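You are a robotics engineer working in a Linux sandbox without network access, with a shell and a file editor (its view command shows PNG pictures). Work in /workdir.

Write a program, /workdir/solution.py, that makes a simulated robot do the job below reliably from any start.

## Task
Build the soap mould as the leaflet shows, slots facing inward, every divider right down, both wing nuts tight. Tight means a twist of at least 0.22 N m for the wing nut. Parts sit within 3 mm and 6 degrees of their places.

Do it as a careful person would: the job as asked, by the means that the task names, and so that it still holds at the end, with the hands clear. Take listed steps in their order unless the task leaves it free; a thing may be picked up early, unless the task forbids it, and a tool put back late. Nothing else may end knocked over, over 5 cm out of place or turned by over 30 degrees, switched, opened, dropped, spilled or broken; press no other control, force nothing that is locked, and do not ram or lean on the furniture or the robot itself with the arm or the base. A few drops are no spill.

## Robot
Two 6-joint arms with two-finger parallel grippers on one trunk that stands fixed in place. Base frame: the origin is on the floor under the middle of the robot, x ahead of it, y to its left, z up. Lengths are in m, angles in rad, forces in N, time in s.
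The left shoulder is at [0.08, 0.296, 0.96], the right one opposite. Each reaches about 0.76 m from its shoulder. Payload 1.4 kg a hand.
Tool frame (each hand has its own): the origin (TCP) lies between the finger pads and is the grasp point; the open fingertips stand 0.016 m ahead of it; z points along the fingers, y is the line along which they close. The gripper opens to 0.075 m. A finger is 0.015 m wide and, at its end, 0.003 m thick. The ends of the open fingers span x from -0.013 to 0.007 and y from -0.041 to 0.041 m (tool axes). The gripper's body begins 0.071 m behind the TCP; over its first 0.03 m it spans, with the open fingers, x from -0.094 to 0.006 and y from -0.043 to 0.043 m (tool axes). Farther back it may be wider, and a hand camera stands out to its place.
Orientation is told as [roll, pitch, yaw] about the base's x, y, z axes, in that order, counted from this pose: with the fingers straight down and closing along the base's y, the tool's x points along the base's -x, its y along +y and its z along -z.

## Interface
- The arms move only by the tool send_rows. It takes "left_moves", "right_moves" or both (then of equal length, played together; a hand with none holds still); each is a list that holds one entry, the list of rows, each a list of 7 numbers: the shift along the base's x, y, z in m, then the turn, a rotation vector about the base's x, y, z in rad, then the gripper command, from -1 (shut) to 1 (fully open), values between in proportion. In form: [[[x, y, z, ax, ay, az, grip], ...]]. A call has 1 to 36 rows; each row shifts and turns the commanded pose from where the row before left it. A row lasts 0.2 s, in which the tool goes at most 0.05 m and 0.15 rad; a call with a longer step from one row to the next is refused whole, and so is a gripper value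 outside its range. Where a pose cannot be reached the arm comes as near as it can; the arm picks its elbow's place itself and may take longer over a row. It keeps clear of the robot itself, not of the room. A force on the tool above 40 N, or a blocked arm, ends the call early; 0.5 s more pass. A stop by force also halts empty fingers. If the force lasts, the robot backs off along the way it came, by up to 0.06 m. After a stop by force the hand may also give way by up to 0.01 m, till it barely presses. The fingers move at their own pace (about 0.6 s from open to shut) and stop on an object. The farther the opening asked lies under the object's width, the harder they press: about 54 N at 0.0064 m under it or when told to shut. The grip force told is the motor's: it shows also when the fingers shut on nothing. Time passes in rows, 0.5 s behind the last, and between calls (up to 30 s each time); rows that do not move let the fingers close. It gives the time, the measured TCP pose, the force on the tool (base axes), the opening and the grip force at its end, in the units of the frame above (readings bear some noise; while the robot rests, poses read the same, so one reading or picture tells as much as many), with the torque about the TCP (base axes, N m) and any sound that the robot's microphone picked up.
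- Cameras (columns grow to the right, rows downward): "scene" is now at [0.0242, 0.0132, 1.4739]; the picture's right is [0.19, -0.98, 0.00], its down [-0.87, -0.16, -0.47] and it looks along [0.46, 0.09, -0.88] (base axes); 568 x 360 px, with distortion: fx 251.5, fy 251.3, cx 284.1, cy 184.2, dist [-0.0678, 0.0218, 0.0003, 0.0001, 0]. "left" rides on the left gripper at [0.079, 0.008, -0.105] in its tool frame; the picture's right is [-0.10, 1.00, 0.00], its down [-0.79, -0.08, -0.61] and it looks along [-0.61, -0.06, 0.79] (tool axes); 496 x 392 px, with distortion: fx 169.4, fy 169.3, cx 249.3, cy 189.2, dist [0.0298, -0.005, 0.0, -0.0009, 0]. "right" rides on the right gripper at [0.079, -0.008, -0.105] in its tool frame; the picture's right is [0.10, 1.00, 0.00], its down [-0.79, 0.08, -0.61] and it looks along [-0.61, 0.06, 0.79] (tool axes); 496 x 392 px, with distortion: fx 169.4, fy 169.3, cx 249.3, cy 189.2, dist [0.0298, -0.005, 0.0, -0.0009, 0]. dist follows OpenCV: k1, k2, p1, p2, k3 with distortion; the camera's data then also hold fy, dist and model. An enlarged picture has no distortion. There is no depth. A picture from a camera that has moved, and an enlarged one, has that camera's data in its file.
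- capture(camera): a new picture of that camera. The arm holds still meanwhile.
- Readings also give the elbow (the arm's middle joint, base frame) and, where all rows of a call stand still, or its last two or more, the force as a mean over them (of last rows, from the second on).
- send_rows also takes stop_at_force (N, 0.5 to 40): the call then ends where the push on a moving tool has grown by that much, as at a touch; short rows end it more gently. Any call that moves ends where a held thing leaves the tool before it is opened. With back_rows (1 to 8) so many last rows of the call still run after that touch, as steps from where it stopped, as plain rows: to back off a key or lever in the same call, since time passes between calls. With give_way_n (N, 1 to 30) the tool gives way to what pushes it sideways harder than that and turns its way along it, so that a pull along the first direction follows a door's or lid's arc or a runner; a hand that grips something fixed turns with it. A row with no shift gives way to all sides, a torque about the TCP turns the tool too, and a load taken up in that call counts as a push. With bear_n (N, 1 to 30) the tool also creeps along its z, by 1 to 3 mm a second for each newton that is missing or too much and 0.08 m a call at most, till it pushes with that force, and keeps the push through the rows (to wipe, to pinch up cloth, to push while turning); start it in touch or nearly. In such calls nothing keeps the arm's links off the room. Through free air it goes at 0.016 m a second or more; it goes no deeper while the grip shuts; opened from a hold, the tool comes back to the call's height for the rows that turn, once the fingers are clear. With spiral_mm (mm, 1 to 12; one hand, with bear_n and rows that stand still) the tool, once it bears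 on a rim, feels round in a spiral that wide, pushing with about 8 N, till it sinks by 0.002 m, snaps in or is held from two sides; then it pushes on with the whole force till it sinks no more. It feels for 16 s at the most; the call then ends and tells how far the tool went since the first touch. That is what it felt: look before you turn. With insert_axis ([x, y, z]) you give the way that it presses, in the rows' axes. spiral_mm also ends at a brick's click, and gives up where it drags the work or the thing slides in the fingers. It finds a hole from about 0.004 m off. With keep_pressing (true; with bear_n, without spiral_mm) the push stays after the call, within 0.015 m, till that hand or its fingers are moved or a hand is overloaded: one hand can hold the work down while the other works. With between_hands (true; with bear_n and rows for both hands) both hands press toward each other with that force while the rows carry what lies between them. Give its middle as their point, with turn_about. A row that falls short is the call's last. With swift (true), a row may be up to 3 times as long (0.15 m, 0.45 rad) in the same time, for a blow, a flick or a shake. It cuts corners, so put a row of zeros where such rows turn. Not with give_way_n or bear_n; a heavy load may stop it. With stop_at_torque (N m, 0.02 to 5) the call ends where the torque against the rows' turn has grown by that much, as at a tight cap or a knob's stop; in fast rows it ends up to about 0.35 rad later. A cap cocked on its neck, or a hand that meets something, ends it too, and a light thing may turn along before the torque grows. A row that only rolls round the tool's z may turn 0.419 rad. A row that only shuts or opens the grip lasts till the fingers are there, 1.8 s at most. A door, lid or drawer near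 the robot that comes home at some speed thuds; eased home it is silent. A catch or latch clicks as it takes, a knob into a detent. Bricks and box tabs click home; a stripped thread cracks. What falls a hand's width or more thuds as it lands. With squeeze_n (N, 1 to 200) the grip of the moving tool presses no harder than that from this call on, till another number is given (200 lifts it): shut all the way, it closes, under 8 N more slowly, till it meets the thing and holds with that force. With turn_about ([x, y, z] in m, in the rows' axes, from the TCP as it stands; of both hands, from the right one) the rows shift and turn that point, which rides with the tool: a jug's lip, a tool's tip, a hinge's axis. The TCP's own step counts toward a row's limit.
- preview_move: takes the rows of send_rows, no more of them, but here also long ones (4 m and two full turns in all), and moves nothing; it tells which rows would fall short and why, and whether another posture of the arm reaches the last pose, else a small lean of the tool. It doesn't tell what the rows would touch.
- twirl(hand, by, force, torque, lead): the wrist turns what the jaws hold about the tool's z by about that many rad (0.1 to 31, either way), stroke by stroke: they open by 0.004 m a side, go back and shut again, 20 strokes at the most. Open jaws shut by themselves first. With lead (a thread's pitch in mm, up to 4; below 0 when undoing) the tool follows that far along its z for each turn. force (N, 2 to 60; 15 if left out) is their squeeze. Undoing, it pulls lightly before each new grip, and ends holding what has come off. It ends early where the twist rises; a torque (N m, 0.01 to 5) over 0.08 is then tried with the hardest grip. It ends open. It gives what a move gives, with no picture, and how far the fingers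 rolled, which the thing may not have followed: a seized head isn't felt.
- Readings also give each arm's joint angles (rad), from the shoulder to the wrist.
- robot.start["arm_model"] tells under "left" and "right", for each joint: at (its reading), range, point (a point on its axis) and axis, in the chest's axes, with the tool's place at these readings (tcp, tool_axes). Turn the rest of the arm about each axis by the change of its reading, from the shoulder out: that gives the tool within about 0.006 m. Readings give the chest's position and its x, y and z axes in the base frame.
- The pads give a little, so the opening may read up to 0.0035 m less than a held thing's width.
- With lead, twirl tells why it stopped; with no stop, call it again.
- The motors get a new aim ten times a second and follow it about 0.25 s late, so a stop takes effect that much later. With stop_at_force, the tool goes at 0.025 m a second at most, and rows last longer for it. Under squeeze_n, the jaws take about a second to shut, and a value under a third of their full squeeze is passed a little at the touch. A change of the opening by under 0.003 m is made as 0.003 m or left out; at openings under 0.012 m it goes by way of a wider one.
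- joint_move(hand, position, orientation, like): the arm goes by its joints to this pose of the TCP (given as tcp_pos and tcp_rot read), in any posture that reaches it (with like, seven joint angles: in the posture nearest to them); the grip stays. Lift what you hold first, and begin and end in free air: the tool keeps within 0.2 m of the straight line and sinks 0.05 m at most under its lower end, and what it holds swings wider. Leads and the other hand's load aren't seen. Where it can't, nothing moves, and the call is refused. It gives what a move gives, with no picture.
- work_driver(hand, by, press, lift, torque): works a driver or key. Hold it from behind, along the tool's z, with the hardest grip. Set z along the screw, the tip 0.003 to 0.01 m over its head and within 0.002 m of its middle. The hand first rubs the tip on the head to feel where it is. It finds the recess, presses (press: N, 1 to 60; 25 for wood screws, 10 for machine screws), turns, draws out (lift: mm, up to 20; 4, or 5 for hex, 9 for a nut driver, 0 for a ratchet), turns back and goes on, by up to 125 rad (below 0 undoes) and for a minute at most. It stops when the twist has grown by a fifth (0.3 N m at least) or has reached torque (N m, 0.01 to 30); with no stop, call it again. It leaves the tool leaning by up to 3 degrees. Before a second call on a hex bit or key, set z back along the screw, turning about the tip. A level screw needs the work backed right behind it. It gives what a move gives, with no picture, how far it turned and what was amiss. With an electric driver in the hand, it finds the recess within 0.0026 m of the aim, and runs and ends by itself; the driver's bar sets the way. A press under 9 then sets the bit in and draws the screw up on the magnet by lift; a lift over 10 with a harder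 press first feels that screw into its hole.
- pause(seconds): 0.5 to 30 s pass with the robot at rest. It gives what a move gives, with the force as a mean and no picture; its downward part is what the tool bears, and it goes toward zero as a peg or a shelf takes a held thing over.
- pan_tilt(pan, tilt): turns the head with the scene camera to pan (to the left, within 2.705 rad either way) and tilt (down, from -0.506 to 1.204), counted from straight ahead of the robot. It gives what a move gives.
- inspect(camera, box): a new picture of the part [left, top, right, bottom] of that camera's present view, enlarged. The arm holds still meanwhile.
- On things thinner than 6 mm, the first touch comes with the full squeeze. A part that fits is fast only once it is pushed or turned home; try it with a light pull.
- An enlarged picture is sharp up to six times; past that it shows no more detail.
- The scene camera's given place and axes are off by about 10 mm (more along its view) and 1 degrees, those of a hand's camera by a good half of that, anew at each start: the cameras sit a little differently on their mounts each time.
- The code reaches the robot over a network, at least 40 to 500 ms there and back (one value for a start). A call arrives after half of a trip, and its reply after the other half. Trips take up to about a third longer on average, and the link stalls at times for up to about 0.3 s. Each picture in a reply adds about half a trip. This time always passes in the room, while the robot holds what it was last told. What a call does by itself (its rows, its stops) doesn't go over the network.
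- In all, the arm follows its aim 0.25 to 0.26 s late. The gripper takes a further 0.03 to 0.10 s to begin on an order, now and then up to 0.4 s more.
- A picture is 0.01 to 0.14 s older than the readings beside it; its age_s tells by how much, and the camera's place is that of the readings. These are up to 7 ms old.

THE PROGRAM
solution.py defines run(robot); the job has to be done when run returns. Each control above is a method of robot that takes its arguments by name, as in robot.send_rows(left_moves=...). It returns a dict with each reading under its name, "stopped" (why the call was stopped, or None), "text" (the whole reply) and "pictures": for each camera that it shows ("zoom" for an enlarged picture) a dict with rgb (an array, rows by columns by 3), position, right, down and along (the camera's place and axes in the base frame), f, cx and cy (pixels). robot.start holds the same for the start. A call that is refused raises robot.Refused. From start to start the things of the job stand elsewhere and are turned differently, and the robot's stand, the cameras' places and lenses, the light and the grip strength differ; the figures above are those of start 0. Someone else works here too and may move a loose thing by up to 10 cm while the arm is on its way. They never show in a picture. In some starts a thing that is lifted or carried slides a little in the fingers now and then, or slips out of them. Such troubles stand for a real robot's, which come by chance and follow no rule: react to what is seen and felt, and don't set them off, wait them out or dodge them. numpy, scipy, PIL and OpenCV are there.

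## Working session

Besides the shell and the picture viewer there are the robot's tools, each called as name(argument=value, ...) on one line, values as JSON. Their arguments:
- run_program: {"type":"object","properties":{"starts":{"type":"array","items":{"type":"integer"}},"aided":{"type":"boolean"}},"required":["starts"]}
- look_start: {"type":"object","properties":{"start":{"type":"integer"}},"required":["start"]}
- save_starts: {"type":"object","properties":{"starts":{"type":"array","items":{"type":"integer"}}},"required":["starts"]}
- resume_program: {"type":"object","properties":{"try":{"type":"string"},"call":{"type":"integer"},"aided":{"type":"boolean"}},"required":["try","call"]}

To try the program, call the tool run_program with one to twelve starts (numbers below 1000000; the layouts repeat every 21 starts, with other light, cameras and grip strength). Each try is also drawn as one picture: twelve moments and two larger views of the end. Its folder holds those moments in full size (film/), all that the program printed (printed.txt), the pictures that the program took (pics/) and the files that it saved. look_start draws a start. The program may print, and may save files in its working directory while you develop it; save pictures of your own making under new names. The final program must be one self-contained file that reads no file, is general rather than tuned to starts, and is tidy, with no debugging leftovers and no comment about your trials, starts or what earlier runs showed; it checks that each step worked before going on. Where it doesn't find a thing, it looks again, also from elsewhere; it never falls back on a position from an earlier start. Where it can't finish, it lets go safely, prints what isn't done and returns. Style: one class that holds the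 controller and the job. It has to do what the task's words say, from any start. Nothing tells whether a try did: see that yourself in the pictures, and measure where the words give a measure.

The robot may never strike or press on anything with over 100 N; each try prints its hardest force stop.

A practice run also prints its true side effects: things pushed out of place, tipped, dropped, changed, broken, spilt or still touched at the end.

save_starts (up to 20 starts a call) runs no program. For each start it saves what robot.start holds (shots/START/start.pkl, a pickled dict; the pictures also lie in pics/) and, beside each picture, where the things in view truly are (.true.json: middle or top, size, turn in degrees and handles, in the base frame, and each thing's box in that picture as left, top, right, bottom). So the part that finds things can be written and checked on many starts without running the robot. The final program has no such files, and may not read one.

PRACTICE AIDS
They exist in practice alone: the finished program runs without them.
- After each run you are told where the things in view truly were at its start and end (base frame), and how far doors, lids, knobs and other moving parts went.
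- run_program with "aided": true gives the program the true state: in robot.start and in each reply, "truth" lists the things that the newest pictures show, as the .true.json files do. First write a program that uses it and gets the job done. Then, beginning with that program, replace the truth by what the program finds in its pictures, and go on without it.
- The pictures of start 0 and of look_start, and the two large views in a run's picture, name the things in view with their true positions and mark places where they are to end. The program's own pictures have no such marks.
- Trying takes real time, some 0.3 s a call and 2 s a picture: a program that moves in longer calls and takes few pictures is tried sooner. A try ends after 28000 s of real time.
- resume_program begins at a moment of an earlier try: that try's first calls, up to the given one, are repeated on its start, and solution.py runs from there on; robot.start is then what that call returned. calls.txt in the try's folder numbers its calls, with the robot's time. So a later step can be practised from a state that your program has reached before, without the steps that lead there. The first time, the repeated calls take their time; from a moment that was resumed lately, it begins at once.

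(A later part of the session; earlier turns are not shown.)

```bash
cd /workdir && cat src/a_geom.py src/b_arm.py src/d_parts.py
```

```text
"""Builds the guest soap mould with two arms, guided by the hand cameras."""
from contextlib import suppress
from functools import lru_cache
from itertools import product
from types import SimpleNamespace as Record

import cv2
import numpy as np
from numpy.linalg import inv, norm
from scipy.optimize import least_squares
from scipy.spatial import ConvexHull
from scipy.spatial.distance import cdist
from scipy.spatial.transform import Rotation

MM = 1e-3
DEG = np.pi / 180
TABLE = 0.74
TABLE_GREEN = np.array([98.0, 115.0, 90.0])
UP = np.array([0.0, 0.0, 1.0])
FINGERS_DOWN = np.diag([-1.0, 1.0, -1.0])
GREEN, GREY, WHITE, LIGHT, DARK, GOLD, PURPLE, PALE = (1 << bit for bit in range(8))
ALSO_LOOKS = {GOLD: LIGHT | WHITE, WHITE: PALE, LIGHT: PALE}


# ------------------------------------------------------------------ poses

def turn(vector):
    """Rotation matrix of a rotation vector, or of each of many."""
    vector = np.asarray(vector, float)
    return cv2.Rodrigues(vector)[0] if vector.ndim == 1 else Rotation.from_rotvec(vector).as_matrix()


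def turn_of(matrix):
    """Rotation vector of a rotation matrix or a pose."""
    return Rotation.from_matrix(matrix[..., :3, :3]).as_rotvec()


def unit(v):
    return v / np.maximum(norm(v, axis=-1, keepdims=True), 1e-12)


def pose(place=(0, 0, 0), axes=np.eye(3)):
    result = np.zeros(np.broadcast_shapes(np.shape(place)[:-1], axes.shape[:-2]) + (4, 4))
    result[..., :3, :3], result[..., :3, 3], result[..., 3, 3] = axes, place, 1
    return result


def level(x, y, z, yaw=0.0):
    """Upright pose."""
    return pose((x, y, z), turn(UP * yaw))


def yaw_of(frame):
    return np.arctan2(frame[1, 0], frame[0, 0])


def wrap(angle, period=2 * np.pi):
    return (angle + period / 2) % period - period / 2


def apply(frame, points):
    return np.asarray(points) @ frame[:3, :3].T + frame[:3, 3]


def moved(frame, shift=(0, 0, 0), spin=(0, 0, 0)):
    """The pose shifted, and turned about its own origin, in the outer axes."""
    return pose(frame[:3, 3] + shift, turn(spin) @ frame[:3, :3])


def raised(frames, height):
    return pose(UP * height) @ frames


def about(point, spin, shift=(0, 0, 0)):
    """The motion that turns about a point and then shifts."""
    return pose(np.add(point, shift), turn(spin)) @ pose(np.negative(point))


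def gap(start, end):
    """Shift and turn that lead from one pose to another, in the outer axes."""
    spin = turn_of(end[..., :3, :3] @ start[..., :3, :3].swapaxes(-1, -2))
    return np.concatenate([end[..., :3, 3] - start[..., :3, 3], spin], -1)


# ------------------------------------------------------------------ shapes

def box(x0, x1, y0, y1, z0, z1):
    return np.array([[x, y, z] for x in (x0, x1) for y in (y0, y1) for z in (z0, z1)], float)


def upright_plate(outline, half):
    return np.array([[x, y, z] for x, z in outline for y in (-half, half)], float)


def rod(x, radius, z0, z1, sides=16):
    angles = np.arange(sides) * 2 * np.pi / sides
    radius *= (1 + 1 / np.cos(np.pi / sides)) / 2
    return np.array([[x + radius * np.cos(a), radius * np.sin(a), z] for a in angles for z in (z0, z1)])


def hull_planes(corners):
    planes = ConvexHull(corners).equations
    return planes[np.sort(np.unique(planes.round(6) + 0.0, axis=0, return_index=True)[1])]


def depth_in(planes, points):
    """How deep each point lies in a union of convex solids; negative outside."""
    heights = points @ planes[..., :3].reshape(-1, 3).T + planes[..., 3].ravel()
    return -heights.reshape(len(points), *planes.shape[:2]).max(2).min(1)


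def make_shape(name, colour, solids, rings=(), metal=(), step=3.0):
    """A union of convex solids (corners in mm) with points sampled along its edges.

    rings are rims of holes as (z, radius, side); metal names the solids of no set colour.
    """
    faces = [hull_planes(corners) for corners in solids]
    most = max(map(len, faces))
    planes = np.array([np.vstack([f] + [f[:1]] * (most - len(f))) for f in faces])
    rows = []
    for index, (corners, face) in enumerate(zip(solids, faces)):
        touches = np.abs(corners @ face[:, :3].T + face[:, 3]) < 1e-3
        for a, b in zip(*np.tril_indices(len(face), -1)):
            ends = np.flatnonzero(touches[:, a] & touches[:, b])
            if len(ends) > 1:
                first, run = corners[ends[0]], corners[ends[-1]] - corners[ends[0]]
                count = max(1, round(norm(run) / step))
                rows += [np.r_[first + t * run, unit(run), face[a, :3], face[b, :3], index, ends[0], ends[-1], t]
                         for t in (np.arange(count) + 0.5) / count]
    rows = np.array(rows)
    at, along, one, two, source = np.split(rows, [3, 6, 9, 12], 1)
    corner = (one * two).sum(1)
    filled = [depth_in(planes, at + 0.05 * way) > 0 for way in (one + two, one - two, two - one)]
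    filled[1:] = [np.where(np.abs(corner) > 0.05, filled[0], f) for f in filled[1:]]
    convex = ~(filled[0] | filled[1] | filled[2])
    keep = convex | (filled[0] & (filled[1] != filled[2]))
    out = unit(np.where(convex[:, None], one + two, np.where(filled[1][:, None], two - one, one - two)))
    table = np.c_[at * MM, along, one, two, out, convex, corner > 0.8, np.isin(source[:, 0], metal)][keep]
    for z, radius, side in rings:
        for a in np.arange(16) * np.pi / 8:
            spoke = np.array([np.cos(a), np.sin(a), 0])
            row = np.r_[(radius * spoke + z * UP) * MM, np.cross(UP, spoke), np.tile(side * UP, 3), 0, 0, 0]
            table = np.vstack([table, row])
    planes[..., 3] *= MM
    corners = np.vstack(solids) * MM
    return Record(name=name, colour=colour, planes=planes, solids=[s * MM for s in solids], source=source[keep],
                  corners=corners, low=corners.min(0), high=corners.max(0), middle=(corners.min(0) + corners.max(0)) / 2,
                  at=table[:, 0:3], along=table[:, 3:6], one=table[:, 6:9], two=table[:, 9:12], out=table[:, 12:15],
                  convex=table[:, 15] > 0, round=table[:, 16] > 0, metal=table[:, 17] > 0)


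def crossed(shape, points, eye):
    """Which of the lines from the points to the eye pass through the shape (all in its frame)."""
    result = np.zeros(len(points), bool)
    run = eye - points
    run[np.abs(run) < 1e-12] = 1e-12
    a, b = (shape.low - points) / run, (shape.high - points) / run
    near = np.flatnonzero(np.minimum(a, b).max(1).clip(0) < np.maximum(a, b).min(1).clip(None, 1))
    if len(near):
        normals = shape.planes[..., :3].reshape(-1, 3).T
        size = (len(near), *shape.planes.shape[:2])
        height = (points[near] @ normals).reshape(size) + shape.planes[..., 3]
        slope = (run[near] @ normals).reshape(size)
        slope[np.abs(slope) < 1e-12] = 1e-12
        cut = -height / slope
        enter, leave = np.where(slope < 0, cut, 0).max(2), np.where(slope > 0, cut, 1).min(2)
        result[near] = (enter.clip(0) < leave.clip(None, 1)).any(1)
    return result


def clearance(one, one_pose, two, two_pose, beyond=0.03):
    """About how far two shapes are apart, up to a bound; negative where they overlap."""
    result = beyond
    apart = norm(apply(one_pose, one.middle) - apply(two_pose, two.middle))
    if apart > beyond + norm(one.high - one.middle) + norm(two.high - two.middle):
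        return result
    for solid, frame, other, place in ((one, one_pose, two, two_pose), (two, two_pose, one, one_pose)):
        points = apply(inv(frame) @ place, other.at)
        points = points[((points > solid.low - result) & (points < solid.high + result)).all(1)]
        if len(points):
            result = min(result, -depth_in(solid.planes, points).max())
    return result


# ------------------------------------------------------------------ arms

JOINT_AXES = np.eye(3)[[2, 1, 1, 1, 2, 0]]
STRAIGHT = np.array([0, 0, np.pi / 2, 0, np.pi / 2, 0])
REAL_JOINTS = [0, 1, 3, 4, 5, 6]
HAND_LINE = np.array([(-0.044, 0, -0.06, 1), (0, 0, 0, 1), (0.08, 0, -0.105, 1)])
TRUNK_ROOM = np.array([0.082, 0.025, 0.06])
ELBOW_ROOM = 0.165
INWARD = 64 * DEG


def make_chain(model, chest):
    """An arm's links in the posture with a level forearm, from which all joint angles are counted here."""
    now, ranges, points, axes = (np.array(model[key], float)[REAL_JOINTS] for key in ("at", "range", "point", "axis"))
    points, axes, carry = points + chest, unit(axes), np.eye(4)
    for k in range(6):
        points[k], axes[k] = apply(carry, points[k]), carry[:3, :3] @ axes[k]
        carry = pose(points[k], turn(axes[k] * (STRAIGHT[k] - now[k]))) @ pose(-points[k]) @ carry
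    sign = np.sign((axes * JOINT_AXES).sum(1))
    points[:, 1], points[4:, 0], points[4:, 2] = points[0, 1], points[4, 0], points[3, 2]
    tcp = apply(carry, np.array(model["tcp"]) + chest)
    tool = pose((tcp[0], points[0, 1], tcp[2]), (carry[:3, :3] @ np.array(model["tool_axes"]).T).round())
    limits = np.sort((ranges - STRAIGHT[:, None]) * sign[:, None], 1)
    limits[0] = limits[0].clip(*np.sort(np.sign(points[0, 1]) * np.array([-INWARD, np.pi])))
    return Record(points=points, tool=tool, limits=limits)


def forward(chain, angles):
    """The tool's pose for one or many postures."""
    result = chain.tool
    for k in range(5, -1, -1):
        spin = turn(np.multiply.outer(angles[..., k], JOINT_AXES[k]))
        result = pose(chain.points[k] - spin @ chain.points[k], spin) @ result
    return result


def inverse(chain, tools):
    """Joint angles for one or many tool poses, and how far they stay from the arm's limits and the trunk (rad)."""
    root, shoulder, elbow, wrist, centre = chain.points[:5]
    axes = tools[..., :3, :3] @ chain.tool[:3, :3].T
    reach = tools[..., :3, 3] - axes @ (chain.tool[:3, 3] - centre)
    x, y = reach[..., 0] - root[0], reach[..., 1] - root[1]
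    swing = np.arctan2(y, x)
    cos, sin = np.cos(swing)[..., None], np.sin(swing)[..., None]
    ahead, aside = cos * axes[..., 0, :] + sin * axes[..., 1, :], cos * axes[..., 1, :] - sin * axes[..., 0, :]
    pitch = np.arctan2(-axes[..., 2, 0], ahead[..., 0])
    pitch = np.where(pitch < -np.pi / 2, pitch + 2 * np.pi, pitch)
    bend, roll = np.arcsin(aside[..., 0].clip(-1, 1)), np.arctan2(-aside[..., 2], aside[..., 1])
    upper, lower = (complex(*link[[0, 2]]) for link in (elbow - shoulder, wrist - elbow))
    span = (np.hypot(x, y) + root[0] - shoulder[0] + 1j * (reach[..., 2] - shoulder[2])
            - (centre[0] - wrist[0]) * np.exp(-1j * pitch))
    fold = (np.abs(span) ** 2 - abs(upper) ** 2 - abs(lower) ** 2) / (2 * abs(upper) * abs(lower))
    third = np.arccos(fold.clip(-1, 1)) + np.angle(lower / upper)
    second = np.angle((upper + lower * np.exp(-1j * third)) / span)
    angles = np.stack([swing, second, third, pitch - second - third, bend, roll], -1)
    room = np.minimum(angles - chain.limits[:, 0], chain.limits[:, 1] - angles).min(-1)
    x, y, z = np.moveaxis(tools[..., :3, :] @ HAND_LINE.T, -2, 0)
    shelf = norm(np.clip([x - 0.15, np.abs(y) - 0.43, z - 0.87], 0, None), axis=0)
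    foot = norm([x - root[0], np.abs(y) - abs(root[1]), (z - shoulder[2]).clip(0)], axis=0) - 0.05
    return angles, np.min([room, 3 * (0.99 - np.abs(fold)), 20 * (np.minimum(shelf, foot) - TRUNK_ROOM).min(-1)], 0)


def skeleton(chain, angles):
    """Points along an arm's middle line: 12 from the elbow to the wrist, then on to the fingers and the camera."""
    joints = [apply(forward(chain, angles * (np.arange(6) < k)) @ inv(chain.tool), chain.points[k]) for k in (2, 3, 4)]
    ends = np.vstack([joints, HAND_LINE @ forward(chain, angles)[:3].T])
    return np.linspace(ends[:-1], ends[1:], 6, axis=1).reshape(-1, 3)


def elbow_room(one, two):
    """By how much two skeletons are farther apart than the robot wants them; only their hands may meet."""
    distances = cdist(one, two)
    return min(distances[:12].min(), distances[:, :12].min()) - ELBOW_ROOM


def spaced(chain, postures, shift, spin):
    """Postures along a path through the given ones, at most a shift and a spin apart, closer at its ends."""
    fine = np.vstack([postures[:1]] + [np.linspace(a, b, 2 + int(np.abs(b - a).max() / 0.03))[1:]
                                       for a, b in zip(postures, postures[1:])])
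    tools = forward(chain, fine)
    steps = gap(tools[:-1], tools[1:])
    clock = np.r_[0, np.maximum(norm(steps[:, :3], axis=1) / shift, norm(steps[:, 3:], axis=1) / spin).cumsum()]
    pace = np.ones(int(np.ceil(clock[-1])) + 1)
    pace[[0, -1]] = 0.5
    ticks = pace.cumsum() * clock[-1] / pace.sum()
    return np.array([np.interp(ticks, clock, column) for column in fine.T]).T


# ------------------------------------------------------------------ the hand and the parts (sizes in mm)

BOTH = (1, -1)


@lru_cache(None)
def jaws(opening):
    """The two fingers, in the tool's frame."""
    cuts = ((16, -4.7, 2.8, 0, 2), (-1, -22.6, 5.6, 0.8, 2.8), (-15, -31, 8.8, 0.8, 2.8), (-28, -39.6, 14.6, 0.8, 2.8),
            (-46, -95, 20, 0.8, 16), (-68, -95, 24, 0.8, 20))
    solids = [np.array([[x, way * (opening / 2 + y), z] for z, far, thick, inner, thin in pair
                        for x, y in ((7, inner), (7, thick), (far, inner), (far, thin))])
              for way in BOTH for pair in zip(cuts, cuts[1:])]
    return make_shape("jaws", GREY, solids, step=2.0)


WRIST = make_shape("wrist", GREY, [box(-94, 6, -52, 52, -101, -68), rod(-44, 36, -240, -101, 8),
                          box(60, 100, -28, 28, -126, -84), box(6, 80, -14, 14, -130, -100)], step=8.0)

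BASE = make_shape("base", DARK, [rod(110 * way, 3.85, 22, 88) for way in BOTH] +
                  [box(-135, 135, -75, 75, 4, 14), box(-135, 135, -46.3, 46.3, 14, 22)] +
                  [box(-135, 135, 59.7 * way, 75 * way, 14, 22) for way in BOTH] +
                  [box(122.7 * end, 135 * end, 46.3 * way, 59.7 * way, 14, 22) for end in BOTH for way in BOTH],
                  metal=(0, 1))
SIDE = make_shape("long side", LIGHT, [box(-122, 122, -6, 2, 0, 48), box(-122, 122, 2, 6, 0, 8)] +
                  [box(a * way, b * way, 2, 6, 8, 48) for a, b in ((2.7, 41.8), (47.2, 86.3), (97.7, 122)) for way in BOTH])
END = make_shape("short end", LIGHT, [box(-50, 50, -5, 1, 0, 40)] + [box(2.7 * way, 50 * way, 1, 5, 0, 40) for way in BOTH], step=2.0)
SPINE = make_shape("long divider", WHITE, [box(-90, 90, -2, 2, 0, 17.5)] +
                   [box(a * way, b * way, -2, 2, 17.5, 36) for a, b in ((2.7, 41.8), (47.2, 90)) for way in BOTH])
CROSS = make_shape("cross divider", PURPLE, [box(-50, 50, -2, 2, 18.5, 36), upright_plate(((-16, 36), (-14, 54), (14, 54), (16, 36)), 2)] +
                   [box(2.7 * way, 50 * way, -2, 2, 0, 18.5) for way in BOTH], step=2.0)
BAR = make_shape("clamp bar", DARK, [box(-68, 68, -9, 9, 6, 16)] + [box(60 * way, 68 * way, -9, 9, 0, 6) for way in BOTH],
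                 rings=[(16, 4.6, 1), (6, 4.6, -1)], step=2.0)
WING = np.array([(6.2, 2.2), (11.7, 3.7), (18.65, 12.5), (18.1, 18.3), (13.9, 19.3), (6.2, 10.6)])
NUT = make_shape("wing nut", GOLD, [np.vstack([rod(0, 7.5, 0, 9.3), rod(0, 6.75, 10.2, 10.2)[::2]])] +
                 [upright_plate(WING * (way, 1), 1.55) for way in BOTH], rings=[(10.2, 4.3, 1), (0, 4.3, -1)], step=1.2)
BLOCK = make_shape("divider block", LIGHT, [box(-35, 35, -61, 61, 0, 6)] +
                   [box(-35, 35, max(y - 14.3, -61), min(y + 14.3, 61), 6, 14) for y in (-68, -34, 0, 34, 68)])
LEAFLET = make_shape("leaflet", WHITE, [np.array([[x, y, z] for x in (-210, 210) for y, z in ((-97, 0), (97, 0), (0, 270), (50, 270))])],
                     step=10.0)
FLOOR = make_shape("floor", DARK, [box(-1000, 0, -1500, 1500, -2, -1)], step=500.0)


def look_alikes(shape, frames, yaws, slides=(0,)):
    """Poses of a shape, each turned about its middle by some yaws and slid along its length."""
    return [about(apply(frame, shape.middle), UP * yaw, slide * frame[:3, 0]) @ frame
            for frame, yaw, slide in product(frames, yaws, slides)]


def resting(shape, quarter):
    """The pose of a shape that lies on the origin, rolled by so many quarter turns about its length."""
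    frame = pose(axes=turn([quarter * np.pi / 2, 0, 0]))
    return moved(frame, (*-apply(frame, shape.middle)[:2], -apply(frame, shape.corners)[:, 2].min()))


for kind, quarters in ((BLOCK, [0]), (SIDE, [0, 1, 3]), (END, [0, 1, 3]), (SPINE, [1, 0]), (CROSS, [1, 0]),
                       (BAR, [0, 1, 2]), (NUT, [1, 0, 1.3])):
    kind.rests = [resting(kind, quarter) for quarter in quarters]
    kind.yaws = np.radians({GOLD: [0, 180, *range(30, 180, 30), *range(210, 360, 30)], LIGHT: [0, 180]}.get(kind.colour, [0]))
    kind.slides = np.array([0] if kind in (BLOCK, NUT) else [0, -12, 12, -24, 24, -36, 36]) * MM
BASE.rests, BASE.yaws, BASE.slides = [np.eye(4)], np.zeros(1), np.zeros(1)
PLATES = (SIDE, END, SPINE, CROSS)
LOOSE = (*PLATES, BAR, NUT)
RACK = [(SPINE, level(0, 0.051, 0.006))] + [(CROSS, level(0, y, 0.006)) for y in (0.017, -0.017, -0.051)]

FIXED = np.full(6, 1e-5)
PLAY = np.array([0.7 * MM, 0.4 * MM, 0.4 * MM, 0.7 * DEG, 0.2 * DEG, 0.2 * DEG])
IN_RACK = PLAY * (4, 1, 1, 3, 1, 1)
ON_THREAD = np.array([0.3 * MM, 0.3 * MM, 0.4 * MM, 0.3 * DEG, 0.3 * DEG, 8 * DEG])
ROCKING = np.array([0.01 * MM, 0.5 * MM, 0.01 * MM, 4 * DEG, 0.01 * DEG, 2 * DEG])
IN_HAND = np.array([1.5 * MM, 0.6 * MM, 0.3 * MM, 0.6 * DEG, 0.2 * DEG, 0.6 * DEG])
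SLIPPED = np.array([4 * MM, 1 * MM, 4 * MM, 1.5 * DEG, 3 * DEG, 1.5 * DEG])
SINKING = np.array([1.5 * MM, 0.6 * MM, 4 * MM, 0.7 * DEG, 2 * DEG, 0.3 * DEG])


def pinches(width, places, tilts, facing=np.eye(3), pad=(1, 16), spare=24, sink=0, squeeze=200):
    """Grasps across a width, with the pad's point (tool x, z) at each of the places (x, y, z, cost) on a part.

    A positive tilt leans the hand toward its camera. The jaws first open wider by spare, and are set down
    deeper by sink, so that they feel the table.
    """
    return [Record(tool=pose(np.multiply(place, MM), facing @ turn(UP * flip) @ turn([0, -tilt * DEG, 0]) @ FINGERS_DOWN)
                   @ pose((-pad[0] * MM, 0, -pad[1] * MM)),
                   width=width * MM, opening=(width + spare) * MM, cost=cost, sink=sink * MM, squeeze=squeeze)
            for *place, cost in places for flip in (0, np.pi) for tilt in tilts]


def both_ways(z, costs):
    return [(x, 0, z, cost) for offset, cost in costs.items() for x in {offset, -offset}]


TILTS = (-30, -20, -10, 0, 10, 20, 30, 38, 45)
SIDE.grasps = pinches(12, both_ways(30, {0: 0, 25: 0, 55: 0.1, 72: 0.5}), TILTS)
END.grasps = pinches(10, both_ways(25, {0: 0, 20: 0.1, 28: 0.2, 38: 0.8}), TILTS)
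SPINE.grasps = pinches(4, both_ways(21, {22: 0, 65: 0.5}), TILTS, spare=20)
CROSS.grasps = pinches(4, both_ways(40, {0: 0}), TILTS, spare=20)
BAR.grasps = pinches(18, both_ways(10, {0: 0, 22: 0.1, 45: 0.8}), TILTS)
for kind, width, height, face, offset in ((SIDE, 48, 24, 5, 55), (END, 40, 20, 4, 36), (SPINE, 36, 18, 1, 65),
                                          (CROSS, 36, 18, 1, 38), (BAR, 10, 11, 0, 42)):
    for way in BOTH:  # by its edges, where it has fallen over
        kind.grasps += pinches(width, [(end * offset, way * face, height, 0) for end in BOTH], TILTS,
                               turn([way * np.pi / 2, 0, 0]), spare=22, sink=4 * bool(face))
BAR.grasps += pinches(18, both_ways(14, {42: 0}), [-30], turn([np.pi, 0, 0]))
NUT.grasps = pinches(37, [(0, 0, 14, 0)], range(-130, 131, 5), turn(UP * np.pi / 2), pad=(1, 13), spare=16, sink=4, squeeze=20)
TURNING = pinches(15, [(0, 0, 5.5, 0)], [0], pad=(1, 13), spare=20, sink=4)
NUT.grasps += TURNING
BASE.grasps = [grasp for yaw in range(0, 180, 15)
               for grasp in pinches(8, both_ways(44, {110: 0}), TILTS[2:], turn(UP * yaw * DEG), pad=(0, 5), spare=30)]
for kind in (SIDE, END, SPINE, CROSS, BAR):
    for grasp in kind.grasps:  # the camera should see the end of the part that lies under it
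        x, _, z = apply(inv(grasp.tool), kind.corners).T
        grasp.cost += min(3, 100 * max(0, (x - 0.15 * z).max() - 0.075))

SIDE.seats = [level(0, -0.053, 0.014), level(0, 0.053, 0.014, np.pi)]
END.seats = [level(0.092 * way, 0, 0.022, way * np.pi / 2) for way in BOTH]
SPINE.seats = [level(0, 0, 0.022)]
CROSS.seats = [level(x, 0, 0.022, np.pi / 2) for x in (0.0445, 0, -0.0445)]
BAR.seats = [level(0.11 * way, 0, 0.056, np.pi / 2) for way in BOTH]
NUT.seats = [level(0.11 * way, 0, 0.072) for way in BOTH]
SIDE.drop, END.drop, SPINE.drop, CROSS.drop, BAR.drop, NUT.drop = 0.008, 0.04, 0.04, 0.04, 0.026, 0.016
```

```bash
cd /workdir && cat src/c_vision.py src/d_plan.py
```

```text
# ------------------------------------------------------------------ pictures

def table_colour(image, guess):
    """The colour of the green table top in a picture; a little of it tells only its brightness."""
    r, g, b = np.moveaxis(image / guess, 2, 0)
    table = (r < 1.11 * g) & (b < 1.13 * g) & (g > 0.35)
    if table.mean() > 0.25:
        return np.median(image[table], 0)
    return guess * np.median(g[table]) if table.mean() > 0.05 else guess


def classify(image, table):
    """Flags for each pixel the colours it may have. The table's colour sets the white balance."""
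    r, g, b = np.moveaxis((cv2.GaussianBlur(image, (0, 0), 0.6) + 2) / (table + 2) * (0.78, 1, 0.795), 2, 0)
    bright = np.maximum(np.maximum(r, g), b)
    rich = 1 - np.minimum(np.minimum(r, g), b) / bright
    hue = np.arctan2(g - b, r - g) / DEG
    glaring = (image[..., :2].min(2) > 228) & (image[..., 2] < 232)
    green = (hue > 112) & (rich > 0.14) & ~glaring
    grey = (rich < 0.27) & (bright < 0.7) & ~(green & (hue > 122))
    flags = {GREEN: green,
             GREY: cv2.morphologyEx(grey.astype(np.uint8), cv2.MORPH_OPEN, np.ones((5, 5))),
             WHITE: (rich < 0.17) & (bright > 0.7) & ~green | (image.min(2) > 213),
             PALE: (rich < 0.33) & (bright > 0.7) & ~green,
             LIGHT: (hue > 47) & (hue < 90) & (rich > 0.2) & (rich < 0.64) & (bright > 0.5) | glaring & (rich > 0.15),
             DARK: (hue > 10) & (hue < 49) & (rich > 0.17),
             GOLD: (hue > 47) & (hue < 105) & (rich > 0.57),
             PURPLE: (hue > -100) & (hue < -5) & (rich > 0.12)}
    return sum(mask.astype(np.uint8) * np.uint8(colour) for colour, mask in flags.items())


def make_view(picture, table):
    """An undistorted and labelled picture with its pinhole data; table is a guess at the table's colour."""
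    rgb, f, centre = picture["rgb"], picture["f"], np.array([picture["cx"], picture["cy"]], float)
    if "dist" in picture:
        lens = np.array([[f, 0, centre[0]], [0, picture["fy"], centre[1]], [0, 0, 1]])
        ideal = np.array([[f, 0, centre[0]], [0, f, centre[1]], [0, 0, 1]])
        maps = cv2.initUndistortRectifyMap(lens, np.array(picture["dist"], float), None, ideal,
                                           rgb.shape[1::-1], cv2.CV_32FC1)
        rgb = cv2.remap(rgb, *maps, cv2.INTER_LINEAR, borderMode=cv2.BORDER_REPLICATE)
    image = cv2.GaussianBlur(rgb.astype(np.float32), (0, 0), 0.7)
    axes = Rotation.from_matrix(np.array([picture[k] for k in ("right", "down", "along")]).T).as_matrix()
    table = table_colour(image, table)
    return Record(image=image, table=table, labels=classify(image, table), f=f, centre=centre,
                  size=np.array(rgb.shape[1::-1]), stated=pose(picture["position"], axes))


def project(view, points):
    return view.f * points[..., :2] / points[..., 2:].clip(1e-4) + view.centre


def read_pixels(image, pixels):
    """Interpolated values of a picture at any array of pixel places."""
    flat = pixels.astype(np.float32).reshape(len(pixels), -1, 2)
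    mode = cv2.INTER_NEAREST if image.dtype == np.uint8 else cv2.INTER_LINEAR
    values = cv2.remap(image, flat[..., 0], flat[..., 1], mode, borderMode=cv2.BORDER_REPLICATE)
    return values.reshape(pixels.shape[:-1] + image.shape[2:])


def edges_in_sight(shape, frame, scene):
    """The edge points of a shape that the camera sees, and which of them border on another colour.

    frame is the shape's pose and scene a list of (shape, pose), all in the camera's frame.
    """
    eye = inv(frame)[:3, 3]
    sight = unit(eye - shape.at)
    one, two = (shape.one * sight).sum(1), (shape.two * sight).sum(1)
    rim = (one * two < 0) & shape.convex
    seen = np.where(shape.round, rim, (np.maximum(one, two) > 0.02) | ~shape.convex)
    index = np.flatnonzero(seen & (np.abs((shape.along * sight).sum(1)) < 0.97))
    points = apply(frame, shape.at[index] + 0.15 * MM * shape.out[index])
    across = unit(np.cross(shape.along[index], sight[index]))
    across *= np.where((across * shape.out[index]).sum(1) < 0, -1, 1)[:, None]
    beyond = 3 * apply(frame, shape.at[index] + 1.0 * MM * across)
    hidden, outline = np.zeros(len(index), bool), rim[index] & ~shape.metal[index]
    for other, place in scene:
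        back = inv(place)
        hidden |= crossed(other, apply(back, points), back[:3, 3])
        if other.colour == shape.colour:
            outline[outline] = ~crossed(other, apply(back, beyond[outline]), back[:3, 3])
    return index[~hidden], across[~hidden], outline[~hidden]


def search_edges(view, shape, frame, sight, reach, inner_too):
    """Looks across each edge point, up to reach pixels each way, for steps of the right colours."""
    index, across, outline = sight
    points = apply(frame, shape.at[index])
    pixels = project(view, points)
    ok = (points[:, 2] > 0.02) & (pixels > 4).all(1) & (pixels < view.size - 5).all(1) & (outline | inner_too)
    if not ok.any():
        return None
    index, across, outline, points, pixels = index[ok], across[ok], outline[ok], points[ok], pixels[ok]
    along = unit(project(view, points + 0.1 * MM * shape.along[index] @ frame[:3, :3].T) - pixels)
    normal = along[:, ::-1] * (-1, 1)
    outward = project(view, points + 0.1 * MM * across @ frame[:3, :3].T) - pixels
    normal *= np.sign((normal * outward).sum(1))[:, None]
    steps = np.arange(-reach - 3, reach + 4)
    line = pixels[:, None] + steps[:, None] * normal[:, None]
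    profile = sum(read_pixels(view.image, line + k * along[:, None]) for k in (-1.5, 0, 1.5)) / 3
    shade = profile.mean(2, keepdims=True)
    profile += (profile - shade) * 200 / (shade + 20)
    labels = read_pixels(view.labels, line)
    slope = norm(profile[:, 2:] - profile[:, :-2], axis=2)
    before, here, after = slope[:, 1:-3], slope[:, 2:-2], slope[:, 3:-1]
    own = labels & (shape.colour | ALSO_LOOKS.get(shape.colour, 0)) > 0
    grey = (labels & GREY > 0) & ~own
    inner, outer = own[:, :-6] | own[:, 1:-5], labels[:, 6:] & shape.colour > 0
    covered = grey[:, :-6] | grey[:, 6:]
    right = np.where(outline[:, None], inner & ~outer, inner | outer) & ~covered | shape.metal[index, None]
    weight = np.where((here > before) & (here >= after) & (here > 6) & right, (here / 30).clip(0, 1), 0)
    fine = (0.5 * (before - after) / (before - 2 * here + after).clip(None, -1e-6)).clip(-0.5, 0.5)
    return Record(view=view, index=index, normal=normal, weight=weight, counts=outline & ~covered[:, reach],
                  found=steps[3:-3] + fine + (pixels * normal).sum(1)[:, None])


def narrowing(pixels):
    """Search reaches that close in from an error of so many pixels."""
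    return [round(reach) for reach in min(pixels, 50) * 0.62 ** np.arange(6) if reach > 4.5] + [4, 3, 2, 2]


def close_in(views, camera, doubt, bodies, covers, reaches, close):
    """Moves the camera and the bodies until their edges lie on those of the pictures.

    doubt is the covariance of the camera's pose. A body has a shape, a pose, and a slack for each shift and
    turn in its own axes; a held one is posed in the camera's frame, as are the covers, which only hide things.
    Only outlines are sought until the reach is down to close.
    Each body is given its match (the share of its outline found), its support (the points found) and a score.
    """
    start, rest = camera, [body.pose for body in bodies]
    prior = np.diag(np.concatenate([np.zeros(6)] + [1 / np.square(body.slack) for body in bodies]))
    prior[:6, :6] = inv(doubt)

    def frame_of(body):
        return body.pose if body.held else inv(camera) @ body.pose

    for reach in reaches:
        scene = [(body.shape, frame_of(body)) for body in bodies]
        searches = []
        for k, (shape, frame) in enumerate(scene):
            sight = edges_in_sight(shape, frame, scene + list(covers))
            searches += [(k, s) for view in views if (s := search_edges(view, shape, frame, sight, reach, reach <= close))]
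        for _ in range(3):
            drift = np.concatenate([gap(start, camera)] +
                                   [gap(np.eye(4), inv(r) @ body.pose) for r, body in zip(rest, bodies)])
            matrix, pull = prior.copy(), -prior @ drift
            tally = np.zeros((len(bodies), 5))
            for k, s in searches:
                body, frame, rows = bodies[k], frame_of(bodies[k]), np.arange(len(s.index))
                local = body.shape.at[s.index]
                points = apply(frame, local)
                scale = s.view.f / points[:, 2].clip(0.01)
                noise = np.hypot(max(0.7, reach / 2.5), 0.15 * MM * scale)
                misses = s.found - (project(s.view, points) * s.normal).sum(1)[:, None]
                weights = s.weight * np.exp(-0.5 * (misses / noise[:, None]) ** 2)
                best = weights.argmax(1)
                s.miss, s.trust = misses[rows, best], weights[rows, best]
                good = (s.weight[rows, best] > 0) & (np.abs(s.miss) < 1.5 * noise)
                tally[k] += (good & s.counts).sum(), s.counts.sum(), good.sum(), len(good), (s.trust - 0.3).sum()
                push = np.c_[s.normal, -(s.normal * points[:, :2]).sum(1) * scale / s.view.f] * scale[:, None]
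                outer, inner = push @ camera[:3, :3].T, push @ frame[:3, :3]
                s.slopes = np.c_[-outer, -np.cross(points @ camera[:3, :3].T, outer), inner, np.cross(local, inner)]
                s.slopes[:, :6] *= not body.held
                slots = np.r_[0:6, 6 + 6 * k:12 + 6 * k]
                weighted = s.slopes.T * (s.trust / (2 * noise) ** 2)
                matrix[np.ix_(slots, slots)] += weighted @ s.slopes
                pull[slots] += weighted @ s.miss
            step = np.linalg.solve(matrix, pull).reshape(-1, 6)
            camera = moved(camera, step[0, :3], step[0, 3:])
            for body, change in zip(bodies, step[1:]):
                body.pose = body.pose @ pose(change[:3], turn(change[3:]))
    for body, (found, *counts) in zip(bodies, tally):
        body.outline, body.support, body.edges, body.score = counts
        body.match = found / max(body.outline, 1)
    return Record(camera=camera, bodies=bodies, tally=tally.sum(0), searches=searches)


def fit(views, camera, doubt, bodies, covers=(), reaches=(12, 8, 6, 4, 3, 2, 2)):
    """Closes in by the outlines and, if that leaves many edges out, by all edges. The better result counts."""
    results = []
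    for close in (4, np.inf):
        results.append(close_in(views, camera, doubt, [Record(**vars(body)) for body in bodies], covers, reaches, close))
        if results[0].tally[2] > 0.85 * results[0].tally[3]:
            break
    best = max(results, key=lambda result: result.tally[4])
    for body, fitted in zip(bodies, best.bodies):
        vars(body).update(vars(fitted))
    return best


def made_out(bodies):
    """Whether some fitted bodies, taken together, are really in the pictures."""
    support, edges = np.sum([(body.support, body.edges) for body in bodies], 0)
    outlined = sum((body.match - (0.35 if body.shape.colour == GOLD else 0.55)) * body.outline for body in bodies) > 0
    return support >= 25 and (outlined or support > 0.58 * edges)


def silhouette(view, shape, frame, shrink=1):
    """Mask of the pixels that a shape covers, in the picture reduced by a factor."""
    mask = np.zeros(-(-view.size[::-1] // shrink), np.uint8)
    for corners in shape.solids:
        points = apply(frame, corners)
        if points[:, 2].min() > 0.01:
            pixels = (project(view, points) / shrink).clip(-5000, 5000)
            cv2.fillConvexPoly(mask, cv2.convexHull((8 * pixels).round().astype(np.int32)), 1, shift=3)
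    return mask


# ------------------------------------------------------------------ finding things on the table

CELL = 2 * MM
CORNER = np.array([0.1, -0.7])
CELLS = (700, 420)
LAYER, LAYERS = 4 * MM, 18
STEADY = np.diag([2 * MM] * 3 + [0.3 * DEG] * 3) ** 2
ROUGH = np.diag([20 * MM] * 3 + [3.5 * DEG] * 3) ** 2


def map_to_view(view, camera, height):
    """The homography from a level map over the table, whose rows run along x and columns along y, to a view."""
    plane = inv(camera)[:3] @ [[0, CELL, CORNER[0]], [CELL, 0, CORNER[1]], [0, 0, TABLE + height], [0, 0, 1]]
    return np.array([[view.f, 0, view.centre[0]], [0, view.f, view.centre[1]], [0, 0, 1]]) @ plane


def from_above(view, camera, image, height):
    """A picture of a view laid on a level map."""
    mapping = map_to_view(view, camera, height)
    laid = cv2.warpPerspective(image, mapping, CELLS, flags=cv2.INTER_NEAREST | cv2.WARP_INVERSE_MAP)
    depth = np.add.outer(mapping[2, 1] * np.arange(CELLS[1]), mapping[2, 0] * np.arange(CELLS[0]) + mapping[2, 2])
    return laid * (depth > 0.02)


def disc(diameter):
    size = 2 * round(diameter / CELL / 2) + 1
    return cv2.getStructuringElement(cv2.MORPH_ELLIPSE, (size, size))


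def patches(mask):
    """The connected patches of a map, the largest first: their cells' places, and the rectangle round them."""
    count, labels, stats, _ = cv2.connectedComponentsWithStats(mask.astype(np.uint8))
    for index in 1 + np.argsort(-stats[1:, cv2.CC_STAT_AREA]):
        points = np.argwhere(labels == index) * CELL + CORNER
        centre, (length, width), angle = cv2.minAreaRect(points.astype(np.float32))
        yield Record(points=points, centre=centre, length=max(length, width) + CELL, width=min(length, width) + CELL,
                     yaw=angle * DEG + (np.pi / 2 if width > length else 0))


def spot_base(view, camera):
    """The base as a body posed in the camera's frame, or None."""
    labels = from_above(view, camera, view.labels, 18 * MM)
    wood = cv2.morphologyEx((labels & DARK > 0).astype(np.uint8), cv2.MORPH_CLOSE, disc(8 * MM))
    for patch in patches(cv2.morphologyEx(wood, cv2.MORPH_OPEN, disc(0.05))):
        if 0.2 < patch.length < 0.36 and 0.09 < patch.width < 0.22:
            body = Record(shape=BASE, pose=inv(camera) @ level(*patch.centre, TABLE, patch.yaw), held=True,
                          slack=np.repeat([0.02, 0.06], 3))
            fit([view], np.eye(4), ROUGH, [body], reaches=(36, 24, 16, 10, 6, 4, 3, 2))
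            if body.match > 0.8 and body.support > 300:
                return body
    return None


def cells_of(points):
    """Row and column in the map of each point."""
    return tuple(((points[..., :2] - CORNER) / CELL).round().astype(int).clip(0, np.array(CELLS[::-1]) - 1).T)


def footprint(points, margin=0.0):
    """The map's cells that lie under the hull of some points, or within a margin of it."""
    mask = np.zeros(CELLS[::-1], np.uint8)
    rows, columns = cells_of(points)
    cv2.fillConvexPoly(mask, cv2.convexHull(np.c_[columns, rows].astype(np.int32)), 1)
    return cv2.dilate(mask, disc(2 * margin)) > 0


def carve(shots, known=(), top=None):
    """For each colour, how sure it is that a place over the table has it: a stack of maps, one for each LAYER.

    shots are (view, camera) pairs. What they show of the known things is left out; beside the table top they only
    tell where the floor (counted as GREY) can be seen.
    """
    colours = (GREEN, GREY, WHITE, LIGHT, DARK, GOLD, PURPLE)
    votes = np.zeros((len(colours), LAYERS, *CELLS[::-1]), np.float32)
    for view, camera in shots:
        masks = {colour: view.labels & colour for colour in colours}
        masks[GREY] *= 0
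        masks[GREEN] = cv2.erode(masks[GREEN], np.ones((3, 3)))
        masks[LIGHT] = cv2.morphologyEx(masks[LIGHT], cv2.MORPH_OPEN, np.ones((3, 3)))
        masks[GOLD] = cv2.dilate(masks[GOLD], np.ones((3, 3)))
        labels = sum(masks.values())
        if top is not None:
            ground = cv2.warpPerspective(top.astype(np.uint8), map_to_view(view, camera, 0), tuple(view.size))
            labels = np.where(ground, labels, labels & GREEN | (labels & DARK > 0) * np.uint8(GREY))
        for thing in known:
            hidden = cv2.dilate(silhouette(view, thing.shape, inv(camera) @ thing.pose), np.ones((5, 5)))
            labels[hidden > 0] &= ~np.uint8(thing.shape.colour | GOLD)
        away = np.indices(CELLS[::-1]).T * CELL + CORNER - camera[:2, 3]
        weight = ((np.square(away).sum(2).T + (camera[2, 3] - TABLE) ** 2) ** -2).astype(np.float32, order="C")
        for layer in range(LAYERS):
            laid = from_above(view, camera, labels, layer * LAYER)
            for count, colour in zip(votes[:, layer], colours):
                cv2.accumulate(weight, count, laid & colour)
    seen = votes.sum(0) - votes[1] + 1e-6
    shares = {colour: count / (0.7 * count + 0.3 * seen + 3 * (votes[0] + votes[1] * (colour != DARK)))
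              for colour, count in zip(colours, votes)}
    return shares | {GREEN: votes[0] / seen}


def search(shares, members, allowed, yaws):
    """The place on the table where a group of (shape, pose) fills the carved colours best, and its score."""
    probes = []
    for shape, frame in members:
        chosen = np.flatnonzero(shape.convex & ~shape.round & ~shape.metal & (shape.at[:, 2] < 0.06))
        chosen = chosen[np.linspace(0, len(chosen) - 1, 60 // len(members) + 10).astype(int)]
        for reach, worth in ((-1.5 * MM, 1), (7 * MM, -1)):
            probes.append((shares[shape.colour], apply(frame, shape.at[chosen] + reach * shape.out[chosen]),
                           worth / len(chosen) / len(members)))

    def scores(cells, yaw):
        total = 0
        for share, points, worth in probes:
            offsets = (points @ turn(UP * yaw).T / (CELL, CELL, LAYER)).round().astype(int)
            index = offsets[:, 2].clip(0, LAYERS - 1) * share[0].size + offsets[:, 0] * CELLS[0] + offsets[:, 1]
            total += worth * share.take(np.add.outer(cells @ (CELLS[0], 1), index), mode="clip").sum(1)
        return total

    def best(cells, angles):
        table = np.array([scores(cells, yaw) for yaw in angles])
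        row, column = np.unravel_index(table.argmax(), table.shape)
        return table.max(), cells[column], angles[row]

    cells = 2 * np.argwhere(allowed[::2, ::2])
    if not len(cells):
        return 0, np.eye(4)
    _, cell, yaw = best(cells, yaws)
    score, cell, yaw = best(cell + np.argwhere(np.ones((7, 7))) - 3, yaw + np.arange(-6, 7) * DEG)
    return score, level(*(cell * CELL + CORNER), TABLE, yaw)


def map_table(shots):
    """The cells of the table top, and the leaflet's pose."""
    shares = carve(shots)
    green = cv2.morphologyEx((shares[GREEN][0] > 0.6).astype(np.uint8), cv2.MORPH_OPEN, disc(0.02))
    points = next(patches(green)).points
    far = footprint(points) & footprint(box(0.6, 1, -1, 1, 0, 0))
    behind = far & (shares[GREEN][0] < 0.3)
    behind[::4] = behind[:, ::4] = False
    leaflet = search(shares, [(LEAFLET, np.eye(4))], behind, np.arange(-120, -59, 4) * DEG)[1]
    top = far.astype(np.uint8)
    top[cells_of(points)] = 1
    top = cv2.morphologyEx(np.pad(top, 60), cv2.MORPH_CLOSE, disc(0.2))[60:-60, 60:-60]
    return cv2.erode(top, disc(0.016)) > 0, leaflet


def locate(shares, group, free):
    """Moves a group of parts, which keep their places to each other, to its likeliest place among the free cells.

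    Its first part is given guesses at how it lies there. Says whether there is such a place.
    """
    first, last = group[0], group[-1].shape
    layouts = [[rest @ inv(first.pose) @ part.pose for part in group] for rest in first.shape.rests]
    steps = 10 if len(group) > 1 and first.pose[2, 3] else 45  # a group that was seen before keeps its heading
    yaws = yaw_of(first.pose) + np.arange(-steps, steps) * 4 * DEG

    def guess(frames, cells):
        """Tries the places where the last member's middle may be."""
        middle = apply(frames[-1], last.middle)
        members = [(part.shape, pose(middle * (-1, -1, 0)) @ frame) for part, frame in zip(group, frames)]
        layer = 3 if last is BASE else min(round(middle[2] / LAYER), LAYERS - 1)
        score, place = search(shares, members, cells & (shares[last.colour][layer] > 0.35), yaws)
        return score + 0.1 * (frames is layouts[0]), place @ members[0][1]

    score, place = max((guess(frames, free) for frames in layouts), key=lambda entry: entry[0])
    if score < 0.18:
        return False
    near = free & footprint(apply(place, first.shape.middle)[None], 0.04)
    others = [guess(frames, near) for frames in layouts] if len(group) == 1 else [(score, place)]
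    change = place @ inv(first.pose)
    for part in group:
        part.pose = change @ part.pose
    first.guesses = [frame for value, frame in others if value > 0.12]
    DEBUG('located', first.shape.name, np.array([v for v, _ in others]), place[:3, 3] * 1e3, round(yaw_of(place) / DEG))
    return True
```

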